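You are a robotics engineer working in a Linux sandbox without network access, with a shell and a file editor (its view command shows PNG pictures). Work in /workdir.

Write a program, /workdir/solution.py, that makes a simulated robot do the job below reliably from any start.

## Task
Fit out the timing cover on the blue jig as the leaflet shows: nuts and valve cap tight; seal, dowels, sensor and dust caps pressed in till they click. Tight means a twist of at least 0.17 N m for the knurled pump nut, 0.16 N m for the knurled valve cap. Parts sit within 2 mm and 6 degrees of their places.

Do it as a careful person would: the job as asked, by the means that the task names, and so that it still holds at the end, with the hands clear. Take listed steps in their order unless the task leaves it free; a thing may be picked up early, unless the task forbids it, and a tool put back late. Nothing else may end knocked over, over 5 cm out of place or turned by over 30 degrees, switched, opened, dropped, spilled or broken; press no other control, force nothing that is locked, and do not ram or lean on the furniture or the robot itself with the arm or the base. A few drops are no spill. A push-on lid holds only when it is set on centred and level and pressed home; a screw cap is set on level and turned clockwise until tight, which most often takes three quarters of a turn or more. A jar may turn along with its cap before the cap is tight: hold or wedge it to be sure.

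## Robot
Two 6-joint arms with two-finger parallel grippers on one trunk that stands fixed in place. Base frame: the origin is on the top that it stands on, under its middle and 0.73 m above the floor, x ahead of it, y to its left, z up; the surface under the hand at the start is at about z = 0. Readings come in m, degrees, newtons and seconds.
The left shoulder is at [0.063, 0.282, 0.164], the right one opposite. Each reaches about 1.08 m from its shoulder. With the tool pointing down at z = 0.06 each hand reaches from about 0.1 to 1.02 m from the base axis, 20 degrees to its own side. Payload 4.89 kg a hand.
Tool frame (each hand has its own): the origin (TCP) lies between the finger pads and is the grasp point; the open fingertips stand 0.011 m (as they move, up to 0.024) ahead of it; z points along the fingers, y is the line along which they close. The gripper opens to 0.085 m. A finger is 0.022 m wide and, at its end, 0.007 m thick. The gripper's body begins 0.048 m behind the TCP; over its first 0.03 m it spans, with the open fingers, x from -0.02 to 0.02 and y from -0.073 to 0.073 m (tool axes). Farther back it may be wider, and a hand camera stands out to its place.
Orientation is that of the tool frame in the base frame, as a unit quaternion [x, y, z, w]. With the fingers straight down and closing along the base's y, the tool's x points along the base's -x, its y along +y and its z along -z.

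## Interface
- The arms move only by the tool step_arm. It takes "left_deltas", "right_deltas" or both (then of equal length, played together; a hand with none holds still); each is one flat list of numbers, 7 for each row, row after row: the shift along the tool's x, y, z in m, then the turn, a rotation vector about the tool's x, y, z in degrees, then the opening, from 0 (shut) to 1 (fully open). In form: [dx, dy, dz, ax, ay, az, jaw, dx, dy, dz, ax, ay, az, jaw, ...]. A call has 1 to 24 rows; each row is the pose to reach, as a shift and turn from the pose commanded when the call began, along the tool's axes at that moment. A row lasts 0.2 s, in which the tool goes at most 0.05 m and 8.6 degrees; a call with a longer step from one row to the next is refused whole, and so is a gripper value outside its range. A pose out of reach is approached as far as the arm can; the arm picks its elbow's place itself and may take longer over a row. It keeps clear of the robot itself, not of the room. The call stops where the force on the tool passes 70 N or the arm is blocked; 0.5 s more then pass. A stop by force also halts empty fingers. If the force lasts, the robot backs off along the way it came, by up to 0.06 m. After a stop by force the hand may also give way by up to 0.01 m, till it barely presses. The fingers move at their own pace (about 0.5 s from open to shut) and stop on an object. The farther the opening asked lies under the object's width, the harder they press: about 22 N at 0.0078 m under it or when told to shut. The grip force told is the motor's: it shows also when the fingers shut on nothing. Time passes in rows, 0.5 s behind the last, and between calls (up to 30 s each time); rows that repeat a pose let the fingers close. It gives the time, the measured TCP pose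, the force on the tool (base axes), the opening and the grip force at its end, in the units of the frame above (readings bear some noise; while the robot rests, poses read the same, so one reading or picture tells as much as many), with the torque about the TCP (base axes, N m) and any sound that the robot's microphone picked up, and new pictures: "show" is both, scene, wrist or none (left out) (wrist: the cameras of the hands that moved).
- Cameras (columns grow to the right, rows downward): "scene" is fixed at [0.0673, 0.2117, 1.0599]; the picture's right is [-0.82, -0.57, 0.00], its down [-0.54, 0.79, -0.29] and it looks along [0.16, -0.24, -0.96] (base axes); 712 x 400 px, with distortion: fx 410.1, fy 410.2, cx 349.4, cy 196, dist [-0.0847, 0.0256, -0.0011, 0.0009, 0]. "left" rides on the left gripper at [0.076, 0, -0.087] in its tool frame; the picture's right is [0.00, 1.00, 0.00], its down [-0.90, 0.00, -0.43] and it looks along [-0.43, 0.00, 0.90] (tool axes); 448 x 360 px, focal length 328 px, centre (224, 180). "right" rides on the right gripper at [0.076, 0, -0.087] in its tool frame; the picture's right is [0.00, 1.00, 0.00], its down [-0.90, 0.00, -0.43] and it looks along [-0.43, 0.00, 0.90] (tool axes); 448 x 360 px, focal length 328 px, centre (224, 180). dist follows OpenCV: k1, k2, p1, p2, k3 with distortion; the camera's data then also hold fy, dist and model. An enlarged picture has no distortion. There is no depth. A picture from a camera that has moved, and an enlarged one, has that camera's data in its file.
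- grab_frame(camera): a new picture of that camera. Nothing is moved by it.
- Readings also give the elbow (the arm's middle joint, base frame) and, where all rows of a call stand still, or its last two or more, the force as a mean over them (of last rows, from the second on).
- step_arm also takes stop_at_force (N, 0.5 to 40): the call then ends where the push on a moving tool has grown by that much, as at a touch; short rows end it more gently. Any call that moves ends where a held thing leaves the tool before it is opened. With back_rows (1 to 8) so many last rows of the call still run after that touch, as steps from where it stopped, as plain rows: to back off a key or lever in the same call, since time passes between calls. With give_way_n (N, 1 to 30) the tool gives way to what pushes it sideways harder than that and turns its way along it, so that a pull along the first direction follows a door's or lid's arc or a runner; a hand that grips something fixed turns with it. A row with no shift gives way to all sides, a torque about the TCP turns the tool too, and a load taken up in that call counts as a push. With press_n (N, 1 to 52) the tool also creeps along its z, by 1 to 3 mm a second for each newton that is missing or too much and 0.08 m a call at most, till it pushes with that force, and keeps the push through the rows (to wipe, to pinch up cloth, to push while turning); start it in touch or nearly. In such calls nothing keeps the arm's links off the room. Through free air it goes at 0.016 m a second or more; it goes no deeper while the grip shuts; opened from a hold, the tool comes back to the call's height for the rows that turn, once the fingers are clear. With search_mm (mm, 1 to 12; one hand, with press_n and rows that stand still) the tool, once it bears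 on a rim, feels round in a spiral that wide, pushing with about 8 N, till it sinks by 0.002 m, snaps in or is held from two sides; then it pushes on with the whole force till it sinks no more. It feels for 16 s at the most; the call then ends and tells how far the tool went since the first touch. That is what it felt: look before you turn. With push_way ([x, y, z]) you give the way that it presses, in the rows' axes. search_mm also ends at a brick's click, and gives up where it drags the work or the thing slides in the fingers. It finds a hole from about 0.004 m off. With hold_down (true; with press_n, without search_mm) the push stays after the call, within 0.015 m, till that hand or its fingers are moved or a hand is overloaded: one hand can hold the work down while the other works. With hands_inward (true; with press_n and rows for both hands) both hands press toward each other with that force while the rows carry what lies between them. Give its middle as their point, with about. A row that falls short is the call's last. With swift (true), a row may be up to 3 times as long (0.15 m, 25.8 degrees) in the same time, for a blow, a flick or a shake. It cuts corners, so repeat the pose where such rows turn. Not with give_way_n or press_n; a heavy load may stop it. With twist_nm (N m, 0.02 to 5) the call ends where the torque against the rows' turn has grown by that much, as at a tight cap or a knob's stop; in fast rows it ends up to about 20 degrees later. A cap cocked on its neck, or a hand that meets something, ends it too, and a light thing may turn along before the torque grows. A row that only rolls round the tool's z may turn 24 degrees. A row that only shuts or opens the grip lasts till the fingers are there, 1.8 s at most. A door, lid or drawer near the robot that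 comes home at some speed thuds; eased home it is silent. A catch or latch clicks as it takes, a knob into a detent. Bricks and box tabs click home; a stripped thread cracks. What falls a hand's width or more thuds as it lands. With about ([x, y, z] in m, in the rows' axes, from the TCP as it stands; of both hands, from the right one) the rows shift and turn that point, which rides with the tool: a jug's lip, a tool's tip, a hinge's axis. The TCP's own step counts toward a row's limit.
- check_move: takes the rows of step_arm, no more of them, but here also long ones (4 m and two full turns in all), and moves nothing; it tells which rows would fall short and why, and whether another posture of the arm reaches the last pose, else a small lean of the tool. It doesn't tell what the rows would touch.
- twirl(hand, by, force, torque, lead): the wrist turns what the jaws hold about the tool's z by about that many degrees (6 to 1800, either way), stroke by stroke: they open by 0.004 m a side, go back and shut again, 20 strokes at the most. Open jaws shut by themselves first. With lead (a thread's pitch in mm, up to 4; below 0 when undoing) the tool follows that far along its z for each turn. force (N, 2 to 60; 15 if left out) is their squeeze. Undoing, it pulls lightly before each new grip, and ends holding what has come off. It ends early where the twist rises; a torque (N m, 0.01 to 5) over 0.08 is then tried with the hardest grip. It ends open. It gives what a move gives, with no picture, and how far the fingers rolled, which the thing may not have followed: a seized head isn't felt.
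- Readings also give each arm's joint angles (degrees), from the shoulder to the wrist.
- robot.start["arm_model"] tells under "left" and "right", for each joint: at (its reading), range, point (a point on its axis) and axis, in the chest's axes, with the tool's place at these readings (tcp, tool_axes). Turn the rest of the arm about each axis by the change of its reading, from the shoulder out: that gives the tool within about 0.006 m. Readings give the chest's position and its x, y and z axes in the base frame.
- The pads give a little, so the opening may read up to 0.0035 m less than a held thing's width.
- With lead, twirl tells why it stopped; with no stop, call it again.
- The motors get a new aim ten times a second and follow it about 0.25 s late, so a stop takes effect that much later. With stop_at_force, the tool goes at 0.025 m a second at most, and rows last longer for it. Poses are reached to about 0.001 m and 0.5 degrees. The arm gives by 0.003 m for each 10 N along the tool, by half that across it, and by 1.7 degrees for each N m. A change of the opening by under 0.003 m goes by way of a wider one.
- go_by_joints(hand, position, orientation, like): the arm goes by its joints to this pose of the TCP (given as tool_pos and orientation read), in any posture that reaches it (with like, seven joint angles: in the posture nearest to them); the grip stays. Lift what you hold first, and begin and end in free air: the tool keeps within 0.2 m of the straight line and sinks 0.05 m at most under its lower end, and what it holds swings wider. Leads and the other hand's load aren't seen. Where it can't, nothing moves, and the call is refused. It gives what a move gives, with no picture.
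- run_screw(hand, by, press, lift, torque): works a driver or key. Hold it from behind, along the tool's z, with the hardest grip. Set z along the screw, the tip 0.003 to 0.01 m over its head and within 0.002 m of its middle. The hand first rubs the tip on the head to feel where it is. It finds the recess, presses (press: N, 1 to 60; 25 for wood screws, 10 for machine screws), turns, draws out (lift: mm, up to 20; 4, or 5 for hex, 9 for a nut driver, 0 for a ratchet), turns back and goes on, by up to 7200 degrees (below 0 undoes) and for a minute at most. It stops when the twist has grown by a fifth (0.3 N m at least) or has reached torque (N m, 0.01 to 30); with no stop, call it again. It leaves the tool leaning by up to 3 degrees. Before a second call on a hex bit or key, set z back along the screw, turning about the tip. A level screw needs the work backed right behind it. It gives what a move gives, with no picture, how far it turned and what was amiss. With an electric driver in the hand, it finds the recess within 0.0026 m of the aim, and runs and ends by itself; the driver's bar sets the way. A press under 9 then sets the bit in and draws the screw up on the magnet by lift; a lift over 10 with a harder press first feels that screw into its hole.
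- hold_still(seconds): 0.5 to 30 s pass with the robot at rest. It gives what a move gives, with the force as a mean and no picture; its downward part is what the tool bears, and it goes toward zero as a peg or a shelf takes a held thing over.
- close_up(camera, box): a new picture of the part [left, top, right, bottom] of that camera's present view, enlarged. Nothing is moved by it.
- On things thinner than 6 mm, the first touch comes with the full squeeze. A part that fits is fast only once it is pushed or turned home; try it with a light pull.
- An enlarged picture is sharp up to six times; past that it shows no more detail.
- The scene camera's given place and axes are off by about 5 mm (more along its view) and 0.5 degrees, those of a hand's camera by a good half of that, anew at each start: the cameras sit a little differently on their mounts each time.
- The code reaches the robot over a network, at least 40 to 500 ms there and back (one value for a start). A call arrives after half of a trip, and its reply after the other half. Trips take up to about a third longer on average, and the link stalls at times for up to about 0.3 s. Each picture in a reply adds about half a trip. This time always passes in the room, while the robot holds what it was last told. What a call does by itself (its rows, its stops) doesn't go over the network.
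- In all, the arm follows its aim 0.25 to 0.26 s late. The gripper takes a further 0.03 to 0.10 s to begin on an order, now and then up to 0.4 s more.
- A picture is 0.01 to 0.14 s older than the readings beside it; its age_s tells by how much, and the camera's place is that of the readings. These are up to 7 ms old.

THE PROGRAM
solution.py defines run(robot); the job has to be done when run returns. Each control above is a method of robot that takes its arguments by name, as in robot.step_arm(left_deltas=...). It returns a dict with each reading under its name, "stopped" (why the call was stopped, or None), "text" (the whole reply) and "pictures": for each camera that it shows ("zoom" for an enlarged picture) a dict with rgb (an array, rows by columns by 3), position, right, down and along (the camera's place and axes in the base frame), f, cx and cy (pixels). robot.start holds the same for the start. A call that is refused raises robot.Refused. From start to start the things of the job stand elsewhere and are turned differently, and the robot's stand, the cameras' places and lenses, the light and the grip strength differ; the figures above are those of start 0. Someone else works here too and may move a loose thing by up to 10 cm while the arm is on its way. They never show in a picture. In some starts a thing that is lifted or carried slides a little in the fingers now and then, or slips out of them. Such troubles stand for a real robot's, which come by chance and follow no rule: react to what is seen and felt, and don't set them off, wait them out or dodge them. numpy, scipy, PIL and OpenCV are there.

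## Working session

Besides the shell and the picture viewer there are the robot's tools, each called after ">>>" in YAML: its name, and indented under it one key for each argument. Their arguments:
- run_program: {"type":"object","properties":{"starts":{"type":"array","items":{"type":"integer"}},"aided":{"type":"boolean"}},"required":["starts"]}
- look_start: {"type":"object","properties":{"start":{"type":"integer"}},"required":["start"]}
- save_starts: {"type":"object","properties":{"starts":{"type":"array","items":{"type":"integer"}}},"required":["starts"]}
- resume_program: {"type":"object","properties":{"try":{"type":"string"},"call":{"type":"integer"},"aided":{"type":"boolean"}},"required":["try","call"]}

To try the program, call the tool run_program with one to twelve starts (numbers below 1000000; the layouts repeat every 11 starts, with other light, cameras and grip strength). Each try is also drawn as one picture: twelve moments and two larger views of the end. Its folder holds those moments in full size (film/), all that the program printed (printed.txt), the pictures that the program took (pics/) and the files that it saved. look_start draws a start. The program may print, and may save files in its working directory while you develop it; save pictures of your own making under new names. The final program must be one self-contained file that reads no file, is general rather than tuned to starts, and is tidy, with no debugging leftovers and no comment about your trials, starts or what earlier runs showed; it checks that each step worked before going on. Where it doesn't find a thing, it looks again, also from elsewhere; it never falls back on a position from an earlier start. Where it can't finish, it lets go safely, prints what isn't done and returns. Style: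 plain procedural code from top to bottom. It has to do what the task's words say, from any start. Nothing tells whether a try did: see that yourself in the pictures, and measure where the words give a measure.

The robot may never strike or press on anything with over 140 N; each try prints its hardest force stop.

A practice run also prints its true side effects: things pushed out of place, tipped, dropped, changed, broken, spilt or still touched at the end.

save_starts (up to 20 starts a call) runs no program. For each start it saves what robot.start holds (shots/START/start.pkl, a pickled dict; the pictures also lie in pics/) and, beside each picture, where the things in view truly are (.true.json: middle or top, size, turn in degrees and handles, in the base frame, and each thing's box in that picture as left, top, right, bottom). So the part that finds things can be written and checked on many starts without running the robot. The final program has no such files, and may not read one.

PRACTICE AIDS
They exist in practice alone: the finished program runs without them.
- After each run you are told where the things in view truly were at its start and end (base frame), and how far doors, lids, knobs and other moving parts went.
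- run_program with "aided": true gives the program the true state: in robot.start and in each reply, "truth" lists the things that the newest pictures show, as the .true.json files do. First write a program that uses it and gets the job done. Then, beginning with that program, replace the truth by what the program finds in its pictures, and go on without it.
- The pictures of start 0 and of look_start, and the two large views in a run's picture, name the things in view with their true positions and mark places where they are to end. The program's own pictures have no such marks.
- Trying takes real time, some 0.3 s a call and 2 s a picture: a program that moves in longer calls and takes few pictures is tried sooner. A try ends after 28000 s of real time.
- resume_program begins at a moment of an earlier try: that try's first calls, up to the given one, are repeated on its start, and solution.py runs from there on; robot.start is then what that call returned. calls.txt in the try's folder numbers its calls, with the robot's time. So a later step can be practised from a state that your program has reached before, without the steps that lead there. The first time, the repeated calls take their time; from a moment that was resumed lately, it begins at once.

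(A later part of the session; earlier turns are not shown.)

```bash
cd /workdir; cat src/10_head.py src/20_motion.py
```

```text
"""Fits out the timing cover on the blue jig, in the order of its leaflet.

The hand cameras find the jig and are calibrated on the cover's own features. Each part is then found by its shape
and colour, stood upright if need be, carried to its seat, set in, pressed or screwed home, and checked.
Poses are 4 x 4 matrices in the base frame, in metres; the tables of dimensions are in millimetres.
"""
import functools
import itertools
import math
import re

import cv2
import numpy as np
from scipy import ndimage
from scipy.spatial.distance import cdist
from scipy.spatial.transform import Rotation

MM = 0.001
X, Y, Z = np.eye(3)

# The robot. The figures are those of the right arm; the left one is its mirror image.
HANDS = ("right", "left")
MIRROR = {"right": np.eye(4), "left": np.diag([1.0, -1.0, 1.0, 1.0])}
ARM_BASE = np.array([0.06, -0.42, 0])
LINKS = np.array([  # length, overhang before and beyond, radius
    (0.164, -0.02, 0, 0.066), (0.138, 0, 0.02, 0.06), (0.425, 0, 0, 0.052), (0.131, 0.01, -0.02, 0.056),
    (0.392, 0, 0, 0.04), (0.127, 0.02, 0, 0.041), (0.1, 0.02, 0, 0.041), (0.242, 0.02, -0.1, 0.041)])
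JOINT_RANGE = np.radians([(-150, 150), (-55, 100), (14, 157.5), (-60, 268), (25, 155), (-170, 170)])
PARKED = np.radians([-80, -15, 100, 85, 90, 0])
POST = np.array([(0, 0, 0.02, 0.055), (0, 0, 0.07, 0.05), (0, 0, 0.12, 0.05)]
                + [(-0.04 - 0.015 * k, 0, 0.12 + 0.05 * k, 0.04) for k in range(12)])
FEET = [(60, -420, 20, 76), (60, 420, 20, 76), (0, 0, 50, 50)]  # x, y, top, radius
FINGER = [  # half width, thickness, nearest and farthest distance from the tip
    (0.011, 0.007, 0, 0.006), (0.011, 0.014, 0.006, 0.038), (0.02, 0.032, 0.038, 0.058)]
HAND_BOXES = [((-0.02, 0.02), (-0.07, 0.07), (-0.095, -0.05)), ((-0.038, 0.038), (-0.038, 0.038), (-0.1, -0.065)),
              ((0.04, 0.1), (-0.025, 0.025), (-0.125, -0.075)), ((-0.055, -0.03), (-0.025, 0.025), (-0.125, -0.085))]
FULL_WIDTH, BODY_MARGIN, MAX_ROWS, STEEP = 0.085, 0.01, 24, 56
PITCHES = [*range(-165, 181, 15), -52, 52]
DOWN = np.diag([-1.0, 1.0, -1.0, 1.0])
MOUNT = np.array([[0, -0.90283, -0.43, 0.0763], [1, 0, 0, 0], [0, -0.43, 0.90283, -0.0866], [0, 0, 0, 1]])
FOCAL, PICTURE = 327.7, np.array([448, 360])

# The work station, measured from the point of the bench under the cover's crank bore.
JIG = [(-162, -207), (182, -207), (182, 173), (-162, 173)]
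COVER = [(170, 3), (170, -17), (129, -26), (69, -103), (58, -152), (-21, -198), (-55, -198), (-75, -168),
         (-90, -99), (-130, -99), (-152, -55), (-152, -10), (-116, 7), (-68, 67), (-39, 117), (-36, 157)]
BOLT_BOSSES = [(158, -7), (118, -19), (88, -60), (57, -98), (-34, -185), (-61, -168), (-83, -89), (-122, -86),
               (-108, -4), (-57, 58), (-26, 139), (30, 94), (98, 45), (-98, -50)]
BOSSES = [(x, y, 40.6, 8.7, 4.05) for x, y in BOLT_BOSSES] + [  # x, y, top, outer radius, inner radius
    (0, 0, 42.2, 50, 42.5), (0, -142, 43.2, 34, 27.3), (-130, -30, 51, 12.6, 10.4), (108, 22, 51, 12.9, 8.8),
    (99, -36, 50.7, 11.1, 6.3), (2, 112, 50.7, 11.1, 6.3), (52, -76, 50.8, 12, 7.4), (-102, -82, 50.8, 12, 7.4)]
STUMPS = [(47, -145, 43, 9.5), (-30, -108, 43, 9.5), (47, -145, 63.5, 3), (-30, -108, 63.5, 3),  # x, y, top, radius
          (32, 60, 42.5, 7.5), (-32, 60, 42.5, 7.5), (32, 60, 59, 3.5), (-32, 60, 59, 3.5), (-130, -30, 41, 17),
          (-95, -12, 34, 10), (76, 88, 34, 6.5), (104, -75, 34, 6.5), (-58, 100, 34, 6.5), (-92, -142, 34, 6.5),
          (-144, -189, 14, 7), (-144, 155, 14, 7), (164, -189, 14, 7), (164, 155, 14, 7)]
HOLLOWS = [(0, 0, 31, 42), (0, 0, 12, 33), (0, -142, 25, 27), (-130, -30, 20, 10)]  # x, y, floor, radius
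RIBS = [[(-43, -76), (-41, -178)], [(-61, -71), (-64, -160)], [(-71, -60), (-138, -69)], [(85, 5), (150, 3)]]
JIG_TOP, COVER_FLOOR, COVER_TOP, RIB_TOP, DISH_RADIUS = 12, 17, 40.6, 37, 84
LEAFLET_FOOT, LEAFLET_RUN, LEAFLET_TOP, LEAFLET_SIDES, WALL = 190, 135, 270, (-235, 201), 390
BENCH_SIDES, BENCH_DEPTH = (-525, 560), (-340, 270)
BOARD, BOARD_TOP = [(-140, -80), (140, -80), (140, 80), (-140, 80)], 15
CALIBRATION_VIEWS = [(70, -20, -130, 25), (-70, -40, -50, 42), (10, -100, 20, 25), (0, 50, 70, 42),  # x, y, roll, pitch
                     (-50, -70, 140, 25)]

# Maps of the bench have rows along x and columns along y.
MAP_CORNER, MAP_SIZE = np.array([-0.3, -1.4]), np.array([1.3, 2.8])

# Colours as ranges of ln(red / green), ln(green / blue) and ln(brightness / that of the bench).
COLOURS = {
    "red": [(0.55, 9), (-0.2, 0.3), (-9, 9)],
    "brown": [(0.22, 0.9), (0.02, 0.45), (-9, 9)],
    "yellow": [(0.08, 0.7), (0.45, 9), (-9, 9)],
    "green": [(-9, -0.18), (0.12, 9), (-9, 9)],
    "blue": [(-9, -0.18), (-9, -0.36), (-9, 9)],
    "pale blue": [(-9, -0.07), (-9, -0.13), (-9, 9)],
    "black": [(-0.15, 0.15), (-0.2, 0.15), (-9, -0.4)],
    "steel": [(-0.5, 0.1), (-0.45, 0.1), (-1.1, 9)],
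}
GREYS = ("black", "steel")

# How like a part a sighting is by chance, when it is worth a closer look, when it is believed, and beyond doubt.
CHANCE, LIKELY, PROVEN, SURE = 0.3, 0.42, 0.53, 0.75

# The parts, each with its foot at z = 0.
#   profile: its turned outline (radius, z), from the foot up the outside
#   band:    width, lowest and highest z of the stretch that the fingers hold
#   tips:    where the fingertips should end when they come from above
#   travel:  how far it goes in after it has met the mouth of its seat
#   drop:    how much of that it may go by itself, where the fingers cannot follow
#   proud:   how much of it is left for pressing or screwing
#   tries:   how often it is simply tried again where it catches, before the tool feels round
#   probe:   the opening at which the fingertips bear on its top
#   fix:     how it is made fast
#   lies:    its tilt when it has fallen over
#   rights:  a tilt from which it rights itself when it is let go
#   spare:   another band, by which it can be lifted out of an awkward place or attitude
PARTS = {
    "crank seal": dict(
        colour="brown", band=(50, 9.5, 30), tips=11, travel=11, drop=0, proud=1, tries=3, probe=40, fix="press",
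        profile=[(22.6, 0), (40.6, 0), (41.5, 0.8), (41.5, 9), (25, 9), (25, 29.7), (22.6, 29.7), (22.6, 0)]),
    "chain guide": dict(
        colour="yellow", band=(24.7, 0, 14), tips=3, travel=16, drop=3, proud=0, tries=2, probe=0, fix="lay",
        plate=[(-43.7, -12.4), (43.7, -12.4), (46.2, -5), (40.8, 1.9), (31.2, 7), (16.8, 11.1), (0, 12.3),
               (-16.8, 11.1), (-31.2, 7), (-40.8, 1.9), (-46.2, -5)],
        thickness=14, holes=[(32, -3.4, 4.4), (-32, -3.4, 4.4)], repeat=360, azimuths=(0, 180), reversible=True,
        lies=90, rights=50),
    "pump liner": dict(
        colour="steel", band=(53, 1, 17), tips=9.5, travel=18, drop=12, proud=0, tries=10, probe=33, fix="lay",
        reversible=True,
        profile=[(21.2, 0), (25.5, 0), (26.5, 1.4), (26.5, 16.7), (25.5, 18.1), (21.2, 18.1), (21.2, 0)]),
    "pump rotor": dict(
        colour="steel", band=(14, 18, 42), tips=24, travel=18, drop=0, proud=0, tries=2, probe=0, fix="lay",
        plate=[((18.3 - 1.7 * math.cos(9 * a)) * math.cos(a), (18.3 - 1.7 * math.cos(9 * a)) * math.sin(a))
               for a in np.radians(np.arange(0, 360, 4))],
        thickness=17.8, repeat=40, profile=[(8, 17.8), (7, 17.8), (7, 42), (4.7, 44), (0, 44)],
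        lies=118, rights=38, spare=(39, 1, 17), polished=True),
    "pump flange": dict(
        colour="steel", band=(25, 5.5, 17.5), tips=6.5, travel=26, drop=0, proud=0, tries=2, probe=19, fix="lay",
        plate=[(55.6, -0.2), (52.3, 4.3), (19.1, 26.3), (10, 30.9), (-30, 43.1), (-35.3, 41.3), (-38.6, 36.8),
               (-38.6, 31.2), (-30.9, -10), (-26.3, -19.1), (-19.1, -26.3), (-10, -30.9), (0, -32.5), (10, -30.9),
               (19.1, -27.4), (52.3, -10.3), (55.6, -5.8)],
        thickness=5, holes=[(47, -3, 3.8), (-30, 34, 3.8)], repeat=360,
        profile=[(13.5, 5), (12.4, 5), (12.4, 17.4), (12, 18), (8.1, 18), (8.1, 0), (9, 0)]),
    "pump nut": dict(
        colour="yellow", band=(25.8, 15, 24.6), tips=12, travel=15, drop=0, proud=7, tries=2, probe=0, fix="screw",
        profile=[(3.9, 0), (6.5, 0), (7.3, 0.6), (7.3, 14), (11.8, 14), (12.9, 15.3), (12.9, 24.4), (11.9, 26.1),
                 (3.9, 26.1), (3.9, 0)]),
    "valve piston": dict(
        colour="steel", band=(8.4, 12, 40.4), tips=30, travel=31, drop=8, proud=0, tries=2, probe=0, fix="lay",
        lies=100, rights=21, spare=(18.6, 1.4, 10.2), polished=True,
        profile=[(0, 0), (8.4, 0), (9.3, 1.4), (9.3, 10.2), (8.4, 11.8), (4.2, 11.8), (4.2, 40.4), (2.3, 42), (0, 42)]),
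    "valve spring": dict(
        colour="green", band=(16, 1, 27), tips=18, travel=31, drop=14, proud=0, tries=6, probe=11.5, fix="lay",
        reversible=True, profile=[(5.6, 0), (7.2, 0), (7.8, 0.8), (7.8, 27.2), (7.2, 28), (5.6, 28), (5.6, 0)]),
    "valve cap": dict(
        colour="black", band=(36.4, 1, 24), tips=8, travel=10, drop=0, proud=5.5, tries=2, probe=0, fix="screw",
        profile=[(0, 22), (13.4, 22), (13.4, 0), (17, 0), (18.4, 1.1), (18.4, 20.7), (17.9, 23.9), (16.8, 25),
                 (0, 25)], groove=20.7),
    "dowel": dict(
        colour="blue", band=(12, 1.3, 24.2), tips=12.5, travel=10, drop=0, proud=2.5, tries=0, probe=0, fix="press",
        profile=[(0, 0), (4.8, 0), (6, 1.3), (6, 10.1), (6, 24.2), (3.9, 25.9), (0, 25.9)], groove=10.1),
    "crank sensor": dict(
        colour="black", band=(20, 15.2, 32.5), tips=16.5, travel=10, drop=0, proud=2.5, tries=0, probe=0, fix="press",
        profile=[(0, 0), (6.7, 0), (8, 1.2), (8, 10), (11.8, 10), (12.4, 10.6), (12.4, 14.9), (10, 15), (10, 32.5),
                 (7.6, 34.5), (6, 34.5), (6, 42.5), (5.3, 43), (0, 43)], lies=98),
    "dust cap": dict(
        colour="red", band=(21, 9.6, 21), tips=10.8, travel=9, drop=0, proud=2.5, tries=0, probe=0, fix="press",
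        profile=[(0, 0), (5.9, 0), (7.1, 1.3), (7.1, 9.3), (10.4, 9.4), (10.4, 21), (9.3, 22.4), (0, 22.4)]),
}

# The threads' lead, the twist in N m that counts as tight, and how far short of its depth a part still counts as in.
LEAD, TIGHT, SLACK = 1.2 * MM, 0.25, 1.5 * MM

# The leaflet's steps: each part, and the place of its foot on the cover.
STEPS = [
    ("crank seal", (0, 0, 31.5)), ("chain guide", (0, 63.4, 42.8)),
    ("pump liner", (0, -142, 25)), ("pump rotor", (0, -142, 25)), ("pump flange", (0, -142, 43.3)),
    ("pump nut", (47, -145, 48.3)), ("pump nut", (-30, -108, 48.3)),
    ("valve piston", (-130, -30, 18.3)), ("valve spring", (-130, -30, 30.4)), ("valve cap", (-130, -30, 41.5)),
    ("dowel", (99, -36, 40.6)), ("dowel", (2, 112, 40.6)),
    ("crank sensor", (108, 22, 41.4)), ("dust cap", (52, -76, 42.3)), ("dust cap", (-102, -82, 42.3)),
]


# ---------------------------------------------------------------------------------------------------- geometry

def unit(vectors):
    vectors = np.asarray(vectors, float)
    return vectors / (np.linalg.norm(vectors, axis=-1, keepdims=True) + 1e-12)


def shift(offset):
    pose = np.eye(4)
    pose[:3, 3] = offset
    return pose


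def spin(rotation_vector):
    pose = np.eye(4)
    pose[:3, :3] = cv2.Rodrigues(np.asarray(rotation_vector, float))[0]
    return pose


def turn(axis, degrees):
    return spin(unit(axis) * math.radians(degrees))


def inverse(pose):
    return np.linalg.inv(pose)


def moved(pose, points):
    return np.asarray(points) @ pose[:3, :3].T + pose[:3, 3]


def rotation_of(pose):
    return Rotation.from_matrix(pose[:3, :3]).as_rotvec()


def departure(pose, other):
    """How a pose differs from another: the shift and the turn, both in the base's axes."""
    return np.r_[(pose - other)[:3, 3], rotation_of(pose @ inverse(other))]


def nudged(pose, change):
    return shift(change[:3]) @ about(pose[:3, 3], spin(change[3:6])) @ pose


def about(point, motion):
    return shift(point) @ motion @ shift(-np.asarray(point))


def angle_between(a, b):
    return math.degrees(math.acos(np.clip(unit(a) @ unit(b), -1, 1)))


def swing(a, b):
    """The shortest turn that takes direction a to direction b."""
    axis = np.cross(a, b)
    return turn(axis if np.linalg.norm(axis) > 1e-9 else Y, angle_between(a, b))


def distance(a, b):
    return float(np.linalg.norm(np.asarray(a) - b))


def level_points(outline, z):
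    """Points in metres from an outline and a height in millimetres."""
    return np.column_stack([outline, np.full(len(outline), z)]) * MM


def circle(x, y, radius, count=48):
    angles = np.arange(count) * 2 * math.pi / count
    return np.column_stack([x + radius * np.cos(angles), y + radius * np.sin(angles)])


def subdivided(outline, spacing):
    corners = np.array(outline, float)
    return np.vstack([np.linspace(a, b, math.ceil(distance(a, b) / spacing), endpoint=False)
                      for a, b in zip(corners, np.roll(corners, -1, axis=0))])


# ------------------------------------------------------------------------------------------------ part shapes

def skins_of(part):
    """The part's surfaces, each a stack of closed rings of points."""
    skins = []
    if "plate" in part:
        plate, top = subdivided(part["plate"], 3), part["thickness"]
        skins.append([level_points(plate * size, z) for size, z in ((0, 0), (1, 0), (1, top), (0, top))])
        for x, y, r in part.get("holes", ()):
            skins.append([level_points(circle(x, y, r + lip, 24), z)
                          for lip, z in ((1, top), (0, top), (0, 0), (1, 0))])
    if "profile" in part:
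        profile = part["profile"]
        profile = profile + profile[1:2] if profile[0] == profile[-1] else profile
        skins.append([level_points(circle(0, 0, r), z) for r, z in profile])
    return [np.array(skin) for skin in skins]


def edges_of(skin):
    """Short pieces of a skin's edges; each row holds the middle, the run and the normals of the two faces."""
    ahead = np.roll(skin, -1, axis=1)
    normals = unit(np.cross(ahead[:-1] - skin[1:], ahead[1:] - skin[:-1]))
    rows = [np.stack([(skin + ahead)[1:-1] / 2, (ahead - skin)[1:-1], normals[:-1], normals[1:]], 2).reshape(-1, 4, 3)]
    for low, high, normal in zip(skin, skin[1:], normals):
        count = math.ceil(abs(high[0, 2] - low[0, 2]) / (1.5 * MM))
        for k in range(count):
            run = (high - low) / count
            rows.append(np.stack([low + (k + 0.5) * run, run, normal, np.roll(normal, 1, axis=0)], 1))
    return np.vstack(rows)


@functools.cache
def shape_of(name):
    """The part's edges, its solid as voxels, and points on its surface with their normals."""
    skins, grain = skins_of(PARTS[name]), 0.5 * MM
    corners = np.vstack([skin.reshape(-1, 3) for skin in skins])
    low, high = corners.min(0) - 3.5 * grain, corners.max(0) + 4 * grain
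    solid = np.zeros(np.ceil((high - low) / grain).astype(int), bool)
    for k, skin in itertools.product(range(solid.shape[2]), skins):
        z = low[2] + k * grain
        for a, b in zip(skin, skin[1:]):
            if (a[0, 2] < z) != (b[0, 2] < z):
                ring = (a + (b - a) * (z - a[0, 2]) / (b[0, 2] - a[0, 2]) - low) / grain
< truncated lines 286-382 >
...----------------------------------------------------------------------------------- the arms

@functools.cache
def link_balls():
    """Balls that enclose an arm: how far each lies along every link, its radius, and the link that it is on."""
    balls = []
    for link, (length, before, beyond, radius) in enumerate(LINKS):
        for along in np.linspace(-before, length + beyond, math.ceil((before + length + beyond) / 0.045) + 1):
            balls.append(np.r_[LINKS[:link, 0], along, np.zeros(len(LINKS) - link - 1), radius, link])
    return np.array(balls)


def arm_at(hand, joints):
    """The tool's pose at some joint angles, and the arm as balls (x, y, z, radius, link)."""
    ahead = np.array([math.cos(joints[0]), math.sin(joints[0]), 0])
    aside = np.array([-ahead[1], ahead[0], 0])
    upper, fore, wrist, under = (math.sin(angle) * ahead + math.cos(angle) * Z
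                                 for angle in np.cumsum([joints[1], joints[2], math.pi / 2 - joints[3], math.pi / 2]))
    z = math.sin(joints[4]) * under + math.cos(joints[4]) * aside
    across = math.cos(joints[4]) * under - math.sin(joints[4]) * aside
    x = -math.cos(joints[5]) * wrist - math.sin(joints[5]) * across
    y = math.sin(joints[5]) * wrist - math.cos(joints[5]) * across
    runs = np.array([Z, aside, upper, -aside, fore, aside, wrist, z])
    tool = np.eye(4)
    tool[:3] = np.column_stack([x, y, z, ARM_BASE + LINKS[:, 0] @ runs])
    centres = moved(MIRROR[hand], ARM_BASE + link_balls()[:, :-2] @ runs)
    return MIRROR[hand] @ tool @ MIRROR[hand], np.hstack([centres, link_balls()[:, -2:]])


def joints_for(hand, tool):
    """The joint angles that put the tool at a pose, elbow up; None where it is out of reach."""
    height, inward, upper, outward, fore, aside, wrist, length = LINKS[:, 0]
    x, _, z, place = (MIRROR[hand] @ tool @ MIRROR[hand])[:3].T
    centre = place - length * z - ARM_BASE - height * Z
    sine = (inward - outward + aside) / max(math.hypot(*centre[:2]), MM)
    if sine > 0.93:
        return None
    heading = math.atan2(centre[1], centre[0]) - math.asin(sine)
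    ahead = np.array([math.cos(heading), math.sin(heading), 0])
    dip = math.atan2(-z @ ahead, -z[2])
    run = math.cos(dip) * ahead - math.sin(dip) * Z
    out, up = (centre - wrist * run) @ ahead, centre[2] - wrist * run[2]
    cosine = (out ** 2 + up ** 2 - upper ** 2 - fore ** 2) / (2 * upper * fore)
    if abs(cosine) > 1:
        return None
    elbow = math.acos(cosine)
    shoulder = math.atan2(out, up) - math.atan2(fore * math.sin(elbow), upper + fore * cosine)
    return np.array([heading, shoulder, elbow, (shoulder + elbow - dip + 1.3) % (2 * math.pi) - 1.3,
                     math.acos(np.clip(z[1] * ahead[0] - z[0] * ahead[1], -1, 1)),
                     math.atan2(np.linalg.det([run, z, x]), -run @ x)])


def tips_ahead(width):
    """How far the fingertips stand ahead of the tool's origin at an opening."""
    return math.sqrt(0.057 ** 2 - (width / 2 - 0.006) ** 2) - 0.033


def finger_boxes(width):
    """The fingers as boxes in the tool's frame, from the tips back."""
    pad, tips = width / 2, tips_ahead(width)
    return [((-half, half), (side * pad, side * (pad + thickness)), (tips - far, tips - near))
            for half, thickness, near, far in FINGER for side in (1, -1)]


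@functools.cache
def hand_points(width):
    """Points all over the gripper and its camera, in the tool's frame; they lie closest on the fingers' ends."""
    clouds = []
    for k, box in enumerate(finger_boxes(width) + HAND_BOXES):
        spacing = (2.5 if k < 2 else 4 if k < 4 else 14) * MM
        grid = np.stack(np.meshgrid(*[np.linspace(a, b, math.ceil(abs(b - a) / spacing) + 1) for a, b in box]), -1)
        clouds.append(grid[~ndimage.binary_erosion(np.ones(grid.shape[:3]))])
    return np.vstack(clouds)


def other_hand(hand):
    return HANDS[1 - HANDS.index(hand)]


def body_beside(job, hand):
    """The robot without one arm, as balls."""
    tool, balls = arm_at(other_hand(hand), job["joints"][other_hand(hand)])
    gripper = [np.r_[moved(tool, -back * Z), radius] for back, radius in ((0.1, 0.11), (0.02, 0.08))]
    return np.vstack([POST, balls[:, :4], gripper])


def in_range(joints):
    return joints is not None and (joints > JOINT_RANGE[:, 0]).all() and (joints < JOINT_RANGE[:, 1]).all()


def body_gap(job, hand, tool, points):
    """How near the arm at a pose, and points that ride with the tool, come to the robot itself; 0 if out of reach."""
    joints = joints_for(hand, tool)
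    if not in_range(joints):
        return 0.0
    arm, body = arm_at(hand, joints)[1], body_beside(job, hand)
    riding = np.column_stack([moved(tool, points[::5]), np.full(len(points[::5]), 0.01)])
    pairs = [(arm, body), (riding, body), (riding, arm[arm[:, 4] <= 4]), (arm[arm[:, 4] >= 5], arm[arm[:, 4] <= 2])]
    return min((cdist(a[:, :3], b[:, :3]) - a[:, 3:4] - b[:, 3]).min() for a, b in pairs)


def is_clear(job, hand, tool, points, heights, margin=BODY_MARGIN):
    """Whether the arm can stand at a pose with nothing of it, or of the points, in the height map or the robot."""
    if gap_under(heights, moved(tool, points)) < 0 or body_gap(job, hand, tool, points) < margin:
        return False
    arm = arm_at(hand, joints_for(hand, tool))[1]
    arm = arm[arm[:, 4] >= 3][:-1]
    skin = unit(np.vstack([-Z, level_points(circle(0, 0, 1, 6), 0), level_points(circle(0, 0, 1, 6), -1)]))
    return gap_under(job["airspace"], arm[:, None, :3] + arm[:, None, 3:4] * skin) > 0


# ------------------------------------------------------------------------------------------------------- moving

def call(job, control, **arguments):
    """Uses one of the robot's controls and takes note of the readings that it gives."""
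    try:
        reply = noted(job, getattr(job["robot"], control)(**arguments))
    except job["robot"].Refused as refusal:
        return dict(stopped="refused", text=f"would fall short: {refusal}")
    return dict(reply, stopped="out of reach") if "approached as far as" in reply["text"] else reply


def noted(job, reply):
    for hand in HANDS:
        if f"{hand}_tool_pos" in reply:
            attitude = spin(Rotation.from_quat(reply[f"{hand}_orientation"]).as_rotvec())
            job["felt"][hand] = shift(reply[f"{hand}_tool_pos"]) @ attitude
            job["joints"][hand] = np.radians(np.delete(reply[f"{hand}_joint angles"], 2))
            job["width"][hand] = reply[f"{hand}_gripper_width"]
            job["load"][hand] = np.r_[reply[f"{hand}_contact_force"], reply[f"{hand}_torque"]]
    job["heard"] += re.findall(r"\w+", reply.get("heard", ""))
    return reply


def straight(start, end, step=0.02):
    """Poses along the straight way between two poses, without the first."""
    twist = rotation_of(inverse(start) @ end)
    count = math.ceil(max(distance(start[:3, 3], end[:3, 3]), 0.35 * np.linalg.norm(twist), 1e-6) / step)
    return [shift((end - start)[:3, 3] * k / count) @ start @ spin(twist * k / count) for k in range(1, count + 1)]


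def effort(a, b):
    """Roughly the seconds that it takes to go from some joint angles to others."""
    return float(np.linalg.norm((a - b) * (1.6, 1.6, 1.2, 0.8, 1.0, 0.8)))


def by_joints(hand, stops):
    """Poses along the way through some sets of joint angles, without the first."""
    return [arm_at(hand, joints)[0] for a, b in zip(stops, stops[1:])
            for joints in np.linspace(a, b, math.ceil(effort(a, b) / 0.05) + 1)[1:]]


def rows_for(job, hand, poses):
    """The rows that lead through some poses, with turns that run on past half a circle."""
    rows, back, twist = [], inverse(job["tool"][hand]), np.zeros(3)
    for pose in poses:
        short = np.degrees(rotation_of(back @ pose))
        twist = min(short, short - 360 * unit(short), key=functools.partial(distance, twist))
        rows.append(np.r_[(back @ pose)[:3, 3], twist, job["jaw"][hand] / FULL_WIDTH])
    return np.array(rows)


def can_follow(job, hand, poses):
    """Whether the robot agrees that it can go through some poses."""
    rows = rows_for(job, hand, poses[::-math.ceil(len(poses) / MAX_ROWS)][::-1])
    return "fall short" not in call(job, "check_move", **{f"{hand}_deltas": rows.ravel().tolist()})["text"]


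def track(job, hand, told, step=0.0):
    """Keeps track of the pose that the tool is told to take, from which rows count, and about which it trembles.

    The pose as reckoned from the rows, if it can be, is blended with the readings by a Kalman filter.
    """
    felt = job["felt"][hand]
    tremble = 0.35 * MM + 0.04 * step + 0.3 * MM * max(np.linalg.norm(job["load"][hand][:3]) - 1.5, 0)
    noise = np.diag([tremble ** 2] * 3 + [(0.002 + 2 * tremble) ** 2] * 3)
    if told is None or (departure(felt, told) ** 2 > 30 * np.diag(noise + job["doubt"][hand]) + (4 * MM) ** 2).any():
        job["tool"][hand], job["doubt"][hand] = felt, noise
        return
    lever = np.eye(6)
    lever[:3, 3:] = np.cross((told - job["tool"][hand])[:3, 3], np.eye(3))
    doubt = lever @ job["doubt"][hand] @ lever.T + np.eye(6) * (0.08 * MM) ** 2
    gain = doubt @ inverse(doubt + noise)
    job["tool"][hand], job["doubt"][hand] = nudged(told, gain @ departure(felt, told)), doubt - gain @ doubt


def play(job, hand, poses, jaws=(), **options):
    """Goes through poses in one call, a row for each; the first rows may have openings of their own."""
    rows, felt = rows_for(job, hand, poses), job["felt"][hand]
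    rows[:len(jaws), 6] = np.array(jaws) / FULL_WIDTH
    reply = call(job, "step_arm", **{f"{hand}_deltas": rows.ravel().tolist()}, **options)
    poses = [job["tool"][hand]] + poses
    if "press_n" in options or reply["stopped"] and "row's line" not in reply["text"]:
        track(job, hand, None)
    elif reply["stopped"]:
        line = [pose for a, b in zip(poses, poses[1:]) for pose in straight(a, b, 0.2 * MM)]
        track(job, hand, min(line, key=lambda pose: distance(pose[:3, 3], job["felt"][hand][:3, 3])))
        way = unit((poses[-1] - poses[0])[:3, 3])
        job["doubt"][hand][:3, :3] += np.outer(way, way) * (0.4 * MM) ** 2
    elif np.array_equal(felt, job["felt"][hand]):
        job["tool"][hand] = poses[-1]
    else:
        track(job, hand, poses[-1], distance(poses[-1][:3, 3], poses[-4:][0][:3, 3]) / 2)
    return reply


def creep(job, hand, goal, crawl=0.0, force=4):
    """Goes straight to a pose, slowing to a crawl for the last stretch; tells whether something stopped it."""
    line = straight(job["tool"][hand], goal, 0.1 * MM)
    left, rows = len(line), []
    while left:
        left = max(left - int(np.clip((left - crawl / (0.1 * MM)) / 3, 10, 50)), 0)
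        rows.append(line[-1 - left])
    return any(play(job, hand, rows[first:first + MAX_ROWS], stop_at_force=force)["stopped"]
               for first in range(0, len(rows), MAX_ROWS))


def follow(job, hand, path):
    """Goes along a path, easing off at its ends and corners and with a part in hand; False if it was stopped."""
    poses, pace = [job["tool"][hand]], 0.038 if job["held"][hand] else 0.09
    for pose in path:
        poses += straight(poses[-1], pose, 4 * MM)
    moves = np.array([np.r_[(b - a)[:3, 3], 0.35 * rotation_of(b @ inverse(a))] for a, b in zip(poses, poses[1:])])
    lengths = np.linalg.norm(moves.reshape(-1, 2, 3), axis=2).max(1)
    way = np.r_[0, np.cumsum(lengths)]
    corners = way[np.r_[True, (unit(moves[1:]) * unit(moves[:-1])).sum(1) < 0.8, True]]
    clock = np.r_[0, np.cumsum(lengths / np.minimum(abs(way[1:, None] - corners).min(1) + 0.02, pace))]
    rows = [poses[k] for k in np.searchsorted(clock, np.arange(1, clock[-3:][0]))] + poses[-2:]
    while rows:
        far = np.linalg.norm(rows_for(job, hand, rows[:MAX_ROWS])[:, 3:6], axis=1) > 150
        count = int(far.argmax()) if far.any() else len(far)
        if play(job, hand, rows[:count], swift=pace > 0.04)["stopped"]:
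            return False
        rows = rows[count:]
    return True


def riding_points(job, hand):
    """Points on the gripper and on what it holds, in the tool's frame."""
    held = job["held"][hand]
    points = hand_points(round(max(job["width"][hand], job["jaw"][hand]), 3))
    return np.vstack([points, moved(held["pose"], shape_of(held["name"])["surface"][:200])]) if held else points


def ways_out(job, hand, tool, points):
    """Short straight ways from a pose into free air: none at all, upward, backward, or back toward the robot."""
    offsets = [0 * Z, 0.05 * Z, -0.06 * tool[:3, 2], 0.12 * Z, -0.12 * tool[:3, 2], 0.06 * (Z - X), 0.2 * Z]
    for offset in offsets:
        path = [tool] + straight(tool, shift(offset) @ tool)
        clear = [is_clear(job, hand, pose, points, job["airspace"]) for pose in path]
        if clear[-1] and clear == sorted(clear):
            yield path


def route(job, hand, goal, onward=()):
    """A path through free air to a goal from which the arm can go onward through some poses; None if there is none.

    A joint that has come near its end is first eased back.
    """
    points = riding_points(job, hand)
    if not is_clear(job, hand, goal, points, job["airspace"]):
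        return None
    eased = np.clip(job["joints"][hand], *(JOINT_RANGE + (0.02, -0.02)).T)
    easing = by_joints(hand, [job["joints"][hand], eased])
    outs, ins = (list(ways_out(job, hand, pose, points)) for pose in ([job["tool"][hand], *easing][-1], goal))
    plans = []
    for way_out, way_in in itertools.product(outs, ins):
        a, b = joints_for(hand, way_out[-1]), joints_for(hand, way_in[-1])
        high = [np.r_[joints[0], PARKED[1:5], joints[5]] for joints in (a, (a + b) / 2, b)]
        for stops in ([a, b], [a, (a + b + high[1]) / 3, b], [a, high[1], b], [a, high[0], high[2], b]):
            cost = sum(map(effort, stops, stops[1:])) + 0.1 * (len(way_out) + len(way_in))
            plans.append((cost, way_out[1:], stops, way_in[-2::-1]))
    refusals = 0
    for _, way_out, stops, way_in in sorted(plans, key=lambda plan: plan[0]):
        path, margin = by_joints(hand, stops), (1 + refusals) * BODY_MARGIN
        if refusals < 5 and all(is_clear(job, hand, pose, points, job["airspace"], margin) for pose in path):
            path = easing + way_out + path + way_in + [goal]
            if can_follow(job, hand, path + list(onward)):
                return path
            refusals += 1
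    return None


def travel(job, hand, goal):
    """Goes to a pose through free air; False if it did not get there."""
    path = route(job, hand, goal)
    return path is not None and follow(job, hand, path)


def park(job, hand):
    """Swings an arm out to its side, where it is in nobody's way."""
    if effort(job["joints"][hand], PARKED) > 0.1:
        travel(job, hand, arm_at(hand, PARKED)[0])


def set_jaw(job, hand, width):
    job["jaw"][hand] = min(max(width, 0), FULL_WIDTH)
    return play(job, hand, [job["tool"][hand]] * 2)
```

```bash
cd /workdir; cat src/40_looking.py src/60_job.py
```

```text
# ------------------------------------------------------------------------------------------------------ looking

def view_from(job, hand, tool, point=None, focal=FOCAL, centre=PICTURE / 2):
    """What is known of a hand camera's view at a pose of the tool, short of the picture.

    If it is meant for one point, no part of the robot that lies beyond that point counts as being in the way.
    """
    view = {"hand": hand, "given tool": tool, "given f": focal, "centre": centre, "width": job["width"][hand]}
    view, joints = calibrated(job, view), joints_for(hand, tool)
    arm, eye = arm_at(hand, job["joints"][hand] if joints is None else joints)[1], view["camera"][:3, 3]
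    balls = np.vstack([arm[arm[:, 4] <= 4, :4], body_beside(job, hand)])
    if point is not None:
        balls = balls[np.linalg.norm(balls[:, :3] - eye, axis=1) < distance(point, eye)]
    return dict(view, open=open_mask(view, balls))


def given_tool(job, hand, picture):
    """The tool's pose as a picture's data have it; notes by how much that is off from the readings."""
    camera = np.eye(4)
    camera[:3] = np.column_stack([picture[key] for key in ("right", "down", "along", "position")])
    tool = shift(camera[:3, 3]) @ spin(rotation_of(camera)) @ inverse(MOUNT)
    job["offsets"][hand].append(departure(job["felt"][hand], tool))
    return tool


def take_view(job, hand, point=None, radius=None):
    """A picture from a hand's camera: all of its view, or an enlargement of what lies within a radius of a point."""
    if radius is None:
        picture = call(job, "grab_frame", camera=hand)["pictures"][hand]
    else:
        view = view_from(job, hand, job["tool"][hand])
        half = np.clip(FOCAL * radius / moved(inverse(view["camera"]), point)[2] / PICTURE[1], 1 / 12, 1 / 2) * PICTURE
        middle = np.clip(project(view, point), half, PICTURE - half)
        box = np.rint(np.r_[middle - half, middle + half]).astype(int).tolist()
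        picture = call(job, "close_up", camera=hand, box=box)["pictures"]["zoom"]
    centre = np.array([picture["cx"], picture["cy"]])
    view = view_from(job, hand, given_tool(job, hand, picture), point, picture["f"], centre)
    return dict(view, rgb=np.asarray(picture["rgb"]))


def aimed(point, yaw, pitch, away):
    """The tool's pose when its camera looks at a point from some way away, at a pitch from straight down."""
    attitude = turn(Z, yaw) @ turn(Y, angle_between(MOUNT[:3, 2], Z) - pitch) @ DOWN
    return shift(point - moved(attitude @ MOUNT, away * Z)) @ attitude


def chart(job):
    """Brings the maps up to date: the ground with the fitted parts, and the airspace well above everything."""
    job["fixed"] = with_parts(job["ground"], job["fitted"])
    job["airspace"] = np.maximum(cv2.dilate(with_parts(job["fixed"], job["loose"]), np.ones((25, 25))) + 0.015, 0.07)


def use(job, hand):
    """Gets the other arm out of the way."""
    park(job, other_hand(hand))
    return hand


def look_at(job, hand, point, radius, earlier):
    """An enlarged view of a point from close by, from another side than the earlier views; None if there is none."""
    around = point + level_points(circle(0, 0, radius / MM / 2, 8), 4)
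    points, options = riding_points(job, hand), []
    for yaw, pitch, away in itertools.product(range(0, 360, 20), (-10, 8, 25, 42, 55), (0.2, 0.28)):
        tool = aimed(point, yaw, pitch, away)
        if is_clear(job, hand, tool, points, job["airspace"], 3 * BODY_MARGIN):
            gaze = (tool @ MOUNT)[:3, 2]
            apart = min([angle_between(gaze, point - view["camera"][:3, 3]) for view in earlier] + [42])
            options.append((effort(job["joints"][hand], joints_for(hand, tool)) + 15 * away - 0.25 * apart
                            + 0.02 * abs(pitch - 25), tool))
    options = [(cost - 12 * in_sight(view_from(job, hand, tool, point), around, job["fixed"]).mean(), tool)
               for cost, tool in sorted(options, key=lambda option: option[0])[:60]]
    for _, tool in sorted(options, key=lambda option: option[0])[:8]:
        if travel(job, hand, tool):
            return take_view(job, hand, point, radius)
    return None


def nearest_hands(job, point):
    return sorted(job["hands"], key=lambda hand: distance(moved(MIRROR[hand], ARM_BASE), point))


def look_down_on(job, point):
    """A wide view of a point from high above it, or None."""
    hand = use(job, nearest_hands(job, point)[0])
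    heading = point - moved(MIRROR[hand], ARM_BASE)
    for pitch in (0, 20):
        if travel(job, hand, aimed(point, math.degrees(math.atan2(heading[1], heading[0])), pitch, 0.5)):
            view = take_view(job, hand)
            job["lens"][hand]["grey"] = bench_grey([view], blank_map())
            return calibrated(job, view)
    return None


def find_jig(job):
    """Sweeps the bench from the middle outward till the cover shows; gives its pose, or None."""
    views = []
    for x, y in itertools.product((0.35, 0.5), (-0.12, 0.12, 0.45, -0.45, 0.8, -0.8)):
        views += filter(None, [look_down_on(job, np.array([x, y, 0]))])
        cover = find_cover(views)
        if cover is not None:
            if distance(cover[:2, 3], (x, y)) > 0.08:
                views += filter(None, [look_down_on(job, cover[:3, 3])])
            return find_cover(views)
    return None


def bench_points(job):
    """A grid of the places where a part may lie."""
    points = map_points(job["fixed"][::20, ::20], 20 * MM).reshape(-1, 3)
    x, y, z = moved(inverse(job["station"]), points).T / MM
    feet = np.min([np.hypot(*(points[:, :2] / MM - foot[:2]).T) - foot[3] for foot in FEET], 0)
    return points[(BENCH_DEPTH[0] < x) & (x < BENCH_DEPTH[1]) & (BENCH_SIDES[0] < y) & (y < BENCH_SIDES[1])
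                  & (feet > 5) & ((x < LEAFLET_FOOT) | (z < BOARD_TOP + 1))]


def sweep(job, hand, wanted, views):
    """Adds wide views from one hand till each wanted point that it can see has been seen from two sides."""
    targets, options = wanted + 10 * MM * Z, []
    set_jaw(job, use(job, hand), FULL_WIDTH)
    for spot, yaw, pitch in itertools.product(np.unique(np.rint(wanted[:, :2] / 0.1), axis=0) * 0.1,
                                              range(0, 360, 45), (5, 30)):
        tool = aimed(np.r_[spot, 0], yaw, pitch, 0.33)
        if is_clear(job, hand, tool, riding_points(job, hand), job["airspace"], 3 * BODY_MARGIN):
            options.append((tool, joints_for(hand, tool), sight_lines(job, view_from(job, hand, tool), targets)))
    lines = [sight_lines(job, view, targets) for view in views] + [0 * targets]
    while options:
        cosines = np.einsum("anc,bnc->nab", lines, lines)
        unseen, settled = ~cosines.any((1, 2)), ((cosines != 0) & (cosines < 0.95)).any((1, 2))
        mean = unit(np.sum(lines, 0))
        gains = np.array([line.any(1) @ (unseen + 0.4 * (~settled & ((line * mean).sum(1) < 0.94)))
                          for *_, line in options])
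        if gains.max() < 4:
            break
        tool, *_ = options.pop((gains / [3 + effort(job["joints"][hand], option[1]) for option in options]).argmax())
        if travel(job, hand, tool):
            views.append(take_view(job, hand))
            lines.append(sight_lines(job, views[-1], targets))


def sight_lines(job, view, points):
    """The direction from which a view shows each point well; zero where it does not."""
    lines = points - view["camera"][:3, 3]
    framed = (abs(project(view, points) - PICTURE / 2) < PICTURE / 2 - 18).all(1)
    good = framed & in_sight(view, points, job["fixed"]) & (np.linalg.norm(lines, axis=1) < 0.45)
    return unit(lines) * good[:, None]


def calibrate(job, hand, views):
    """Finds how a hand's camera sits, and where the cover is for that arm, from views all round the cover."""
    cover, views = job["station"], [view for view in views if view["hand"] == hand]
    for _ in range(2):
        for x, y, roll, pitch in CALIBRATION_VIEWS:
            point = moved(cover, np.array([x, y, COVER_TOP]) * MM)
            tools = [aimed(point, yaw, pitch, 0.2) for yaw in range(0, 360, 15)]
            tools = [tool for tool in tools if is_clear(job, hand, tool, riding_points(job, hand), job["airspace"])]
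            tools.sort(key=lambda tool: abs(joints_for(hand, tool)[5] - math.radians(roll)))
            if any(travel(job, hand, tool) for tool in tools[:3]):
                views.append(take_view(job, hand))
        job["lens"][hand]["grey"] = bench_grey(views, job["fixed"])
        lens, cover, share = fit_lens(job["lens"][hand], cover, [calibrated(job, view) for view in views])
        if share > 0.4:
            job["lens"][hand], job["cover"][hand] = lens, cover
            break
    return views


def still_needed(job):
    return [name for name, _ in STEPS[len(job["fitted"]):]]


def survey(job, wanted):
    """Looks over some points of the bench, each with the nearer hand, and notes the boards and loose parts there.

    Gives the likely spots for each colour.
    """
    views = []
    for hand in sorted(job["hands"], key=lambda hand: -effort(job["joints"][hand], PARKED)):
        own = wanted[[nearest_hands(job, point)[0] == hand for point in wanted]]
        if len(own):
            sweep(job, hand, own, views)
        if hand not in job["cover"]:
            views = [view for view in views if view["hand"] != hand] + calibrate(job, use(job, hand), views)
    job["hands"] = list(job["cover"])
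    views = [calibrated(job, view) for view in views]
    if job["boards"] is None and job["hands"]:
        job["station"] = job["cover"][nearest_hands(job, job["station"][:3, 3])[0]]
        job["boards"] = find_boards(views, job["station"])
        job["ground"] = ground_map(job["station"], job["boards"])
    job["loose"] = [part for part in job["loose"] if cdist([part["pose"][:2, 3]], wanted[:, :2]).min() > 0.02]
    chart(job)
    names = still_needed(job)
    for part in job["loose"]:
        if part["name"] in names and part["score"] > PROVEN:
            names.remove(part["name"])
    spots = likely_spots(views, job["fixed"], wanted)
    job["loose"] += spot_parts(names, views, job["fixed"], wanted, spots, job["loose"], job["mistaken"] + job["fitted"])
    chart(job)
    return spots


def hunches(job, name, spots):
    """Vague sightings of a part at the first few of some spots that nothing known accounts for."""
    known = [part for part in job["loose"] + job["fitted"] if part["score"] > PROVEN]
    known += [part for part in job["mistaken"] if part["name"] == name]
    return [dict(name=name, pose=shift(spot - 8 * MM * Z), score=CHANCE)
            for spot in spots if not any(covers(part, spot, 12 * MM) for part in known)][:5]


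def inspect(job, sighting):
    """Looks closely at a sighting and replaces it with what is there; None if that is no such part."""
    name, spot = sighting["name"], middle_of(sighting["name"], sighting["pose"])
    radius, views, part = shape_of(name)["radius"], [], dict(score=0)
    spread = 14 * MM + 0.6 * radius * (sighting["score"] <= CHANCE)
    hand = use(job, nearest_hands(job, spot)[0])
    job["jaw"][hand] = FULL_WIDTH
    for count in range(3):
        views += filter(None, [look_at(job, hand, spot, radius + spread, views)])
        if count and len(views) > 1:
            part = dict(locate(name, views, job["fixed"], spot, spread, fine=True), hand=hand)
            if not CHANCE < part["score"] < SURE:
                break
    job["loose"] = without(job["loose"], [sighting])
    proven = part["score"] > PROVEN and not twins_of(part, job["fitted"])
    if proven:
        job["loose"] = [other for other in job["loose"] if not overlap(part, other)] + [part]
    elif sighting["score"] < SURE:
        job["mistaken"].append(sighting)
    chart(job)
    return part if proven else None


def find(job, name):
    """A loose part of a kind, seen from close by; where it is gone, looks around that place and then everywhere."""
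    for reach in (0, 0.14, 0.3, 2.0, 2.0):
        job["mistaken"] = [] if reach == 0.3 else job["mistaken"]
        wanted = bench_points(job)
        wanted = wanted[np.linalg.norm((wanted - job["last seen"].get(name, X))[:, :2], axis=1) < reach]
        spots = survey(job, wanted)[PARTS[name]["colour"]] if len(wanted) else []
        sightings = [part for part in job["loose"] if part["name"] == name] + hunches(job, name, spots)
        for sighting in sorted(sightings, key=lambda part: -part["score"]):
            part = inspect(job, sighting)
            if part:
                return part
            if sighting["score"] > PROVEN:
                job["last seen"][name] = sighting["pose"][:3, 3]
    return None


# ------------------------------------------------------------------------------------------------------ the job

def new_job(robot):
    """Everything that the program knows, as it is at the start."""
    job = {"robot": robot, "hands": list(HANDS), "tool": {}, "felt": {}, "doubt": {}, "joints": {}, "width": {},
           "load": {}, "heard": [], "jaw": dict.fromkeys(HANDS, FULL_WIDTH), "held": dict.fromkeys(HANDS),
           "lens": {hand: dict(mount=MOUNT, scale=1.0, grey=None) for hand in HANDS},
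           "offsets": {hand: [] for hand in HANDS}, "cover": {}, "boards": None, "airspace": blank_map() + 0.3,
           "grip": None, "loose": [], "fitted": [], "mistaken": [], "last seen": {}, "refused": []}
    noted(job, robot.start)
    for hand in HANDS:
        given_tool(job, hand, robot.start["pictures"][hand])
        track(job, hand, None)
    return job


def get_to_know(job):
    """Finds the jig, and surveys the bench with the hands that can reach it; False if it cannot be made out.

    An empty seat looks somewhat like the part that belongs in it, so sightings there count as mistaken at first.
    """
    job["station"] = find_jig(job)
    if job["station"] is None:
        return False
    job["hands"] = [hand for hand in HANDS if distance(moved(MIRROR[hand], ARM_BASE), job["station"][:3, 3]) < 0.8]
    job["ground"] = ground_map(job["station"], [])
    job["mistaken"] = [dict(name=name, pose=job["station"] @ shift(np.array(place) * MM)) for name, place in STEPS]
    chart(job)
    survey(job, bench_points(job))
    return bool(job["hands"])


def clear_around(job, point, margin, spared):
    """Moves the loose parts within a margin of a point to bare places, all but one; tells whether any was moved."""
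    cleared = False
    for sighting in without(job["loose"], [spared]):
        part = inspect(job, sighting) if covers(sighting, point, margin) else None
        plan = take(job, part, None) if part else None
        if plan:
            put_down(job, plan)
            cleared = True
    return cleared


def fit_step(job, name, place):
    """Fits one part, finding and gripping it anew as often as need be; False if that does not succeed."""
    job["refused"], seat, carried, dead_ends = [], moved(job["station"], np.array(place) * MM), 0, 0
    for _ in range(14):
        clear_around(job, seat, shape_of(name)["radius"], None)
        part = find(job, name)
        if not part:
            break
        plan = take(job, part, place)
        if plan and "seat" in plan["puts"][0]:
            carried += 1
            if install(job, plan, fussy=carried % 3 > 0):
                return True
        if plan and job["held"][plan["hand"]]:
            put_down(job, plan)
        if "hemmed in" in part and not any(clear_around(job, point, 0.06, part)
                                           for point in (middle_of(name, part["pose"]), seat)):
            job["loose"], job["refused"], dead_ends = without(job["loose"], [part]), [], dead_ends + 1
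            job["mistaken"].append(part)
            job["last seen"][name] = part["pose"][:3, 3]
            if dead_ends == 3:
                break
    return False


def out_of_place(job):
    """Takes a last look at the fitted parts that no later one covers; gives the names of those that it misses."""
    fitted, views, names = job["fitted"], [], []
    tops = [moved(part["pose"], level_points(circle(0, 0, 15, 10), shape_of(part["name"])["height"] / MM))
            for part in fitted]
    if tops:
        sweep(job, nearest_hands(job, job["station"][:3, 3])[0], np.vstack(tops), views)
    for k, part in enumerate(fitted):
        name, pose, radius = part["name"], part["pose"], shape_of(part["name"])["radius"]
        if not any(distance(pose[:2, 3], later["pose"][:2, 3]) < 5 * MM for later in fitted[k + 1:]):
            heights = with_parts(job["ground"], without(fitted, [part]))
            patches = patches_of(views, middle_of(name, pose), radius + 20 * MM, radius / 25)
            _say("note last", name.split()[-1], np.round([likeness(name, pose, [patch], heights) for patch in patches], 2).tolist().__repr__())
            if not any(likeness(name, pose, [patch], heights) > LIKELY for patch in patches):
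                names.append(name)
    return names


def run(robot):
    job = new_job(robot)
    if get_to_know(job):
        for name, place in STEPS:
            if not fit_step(job, name, place):
                break
    undone = out_of_place(job) + still_needed(job)
    for hand in HANDS:
        park(job, hand)
    print("Not done: " + ", ".join(undone) if undone else "The timing cover is fitted out.")
```

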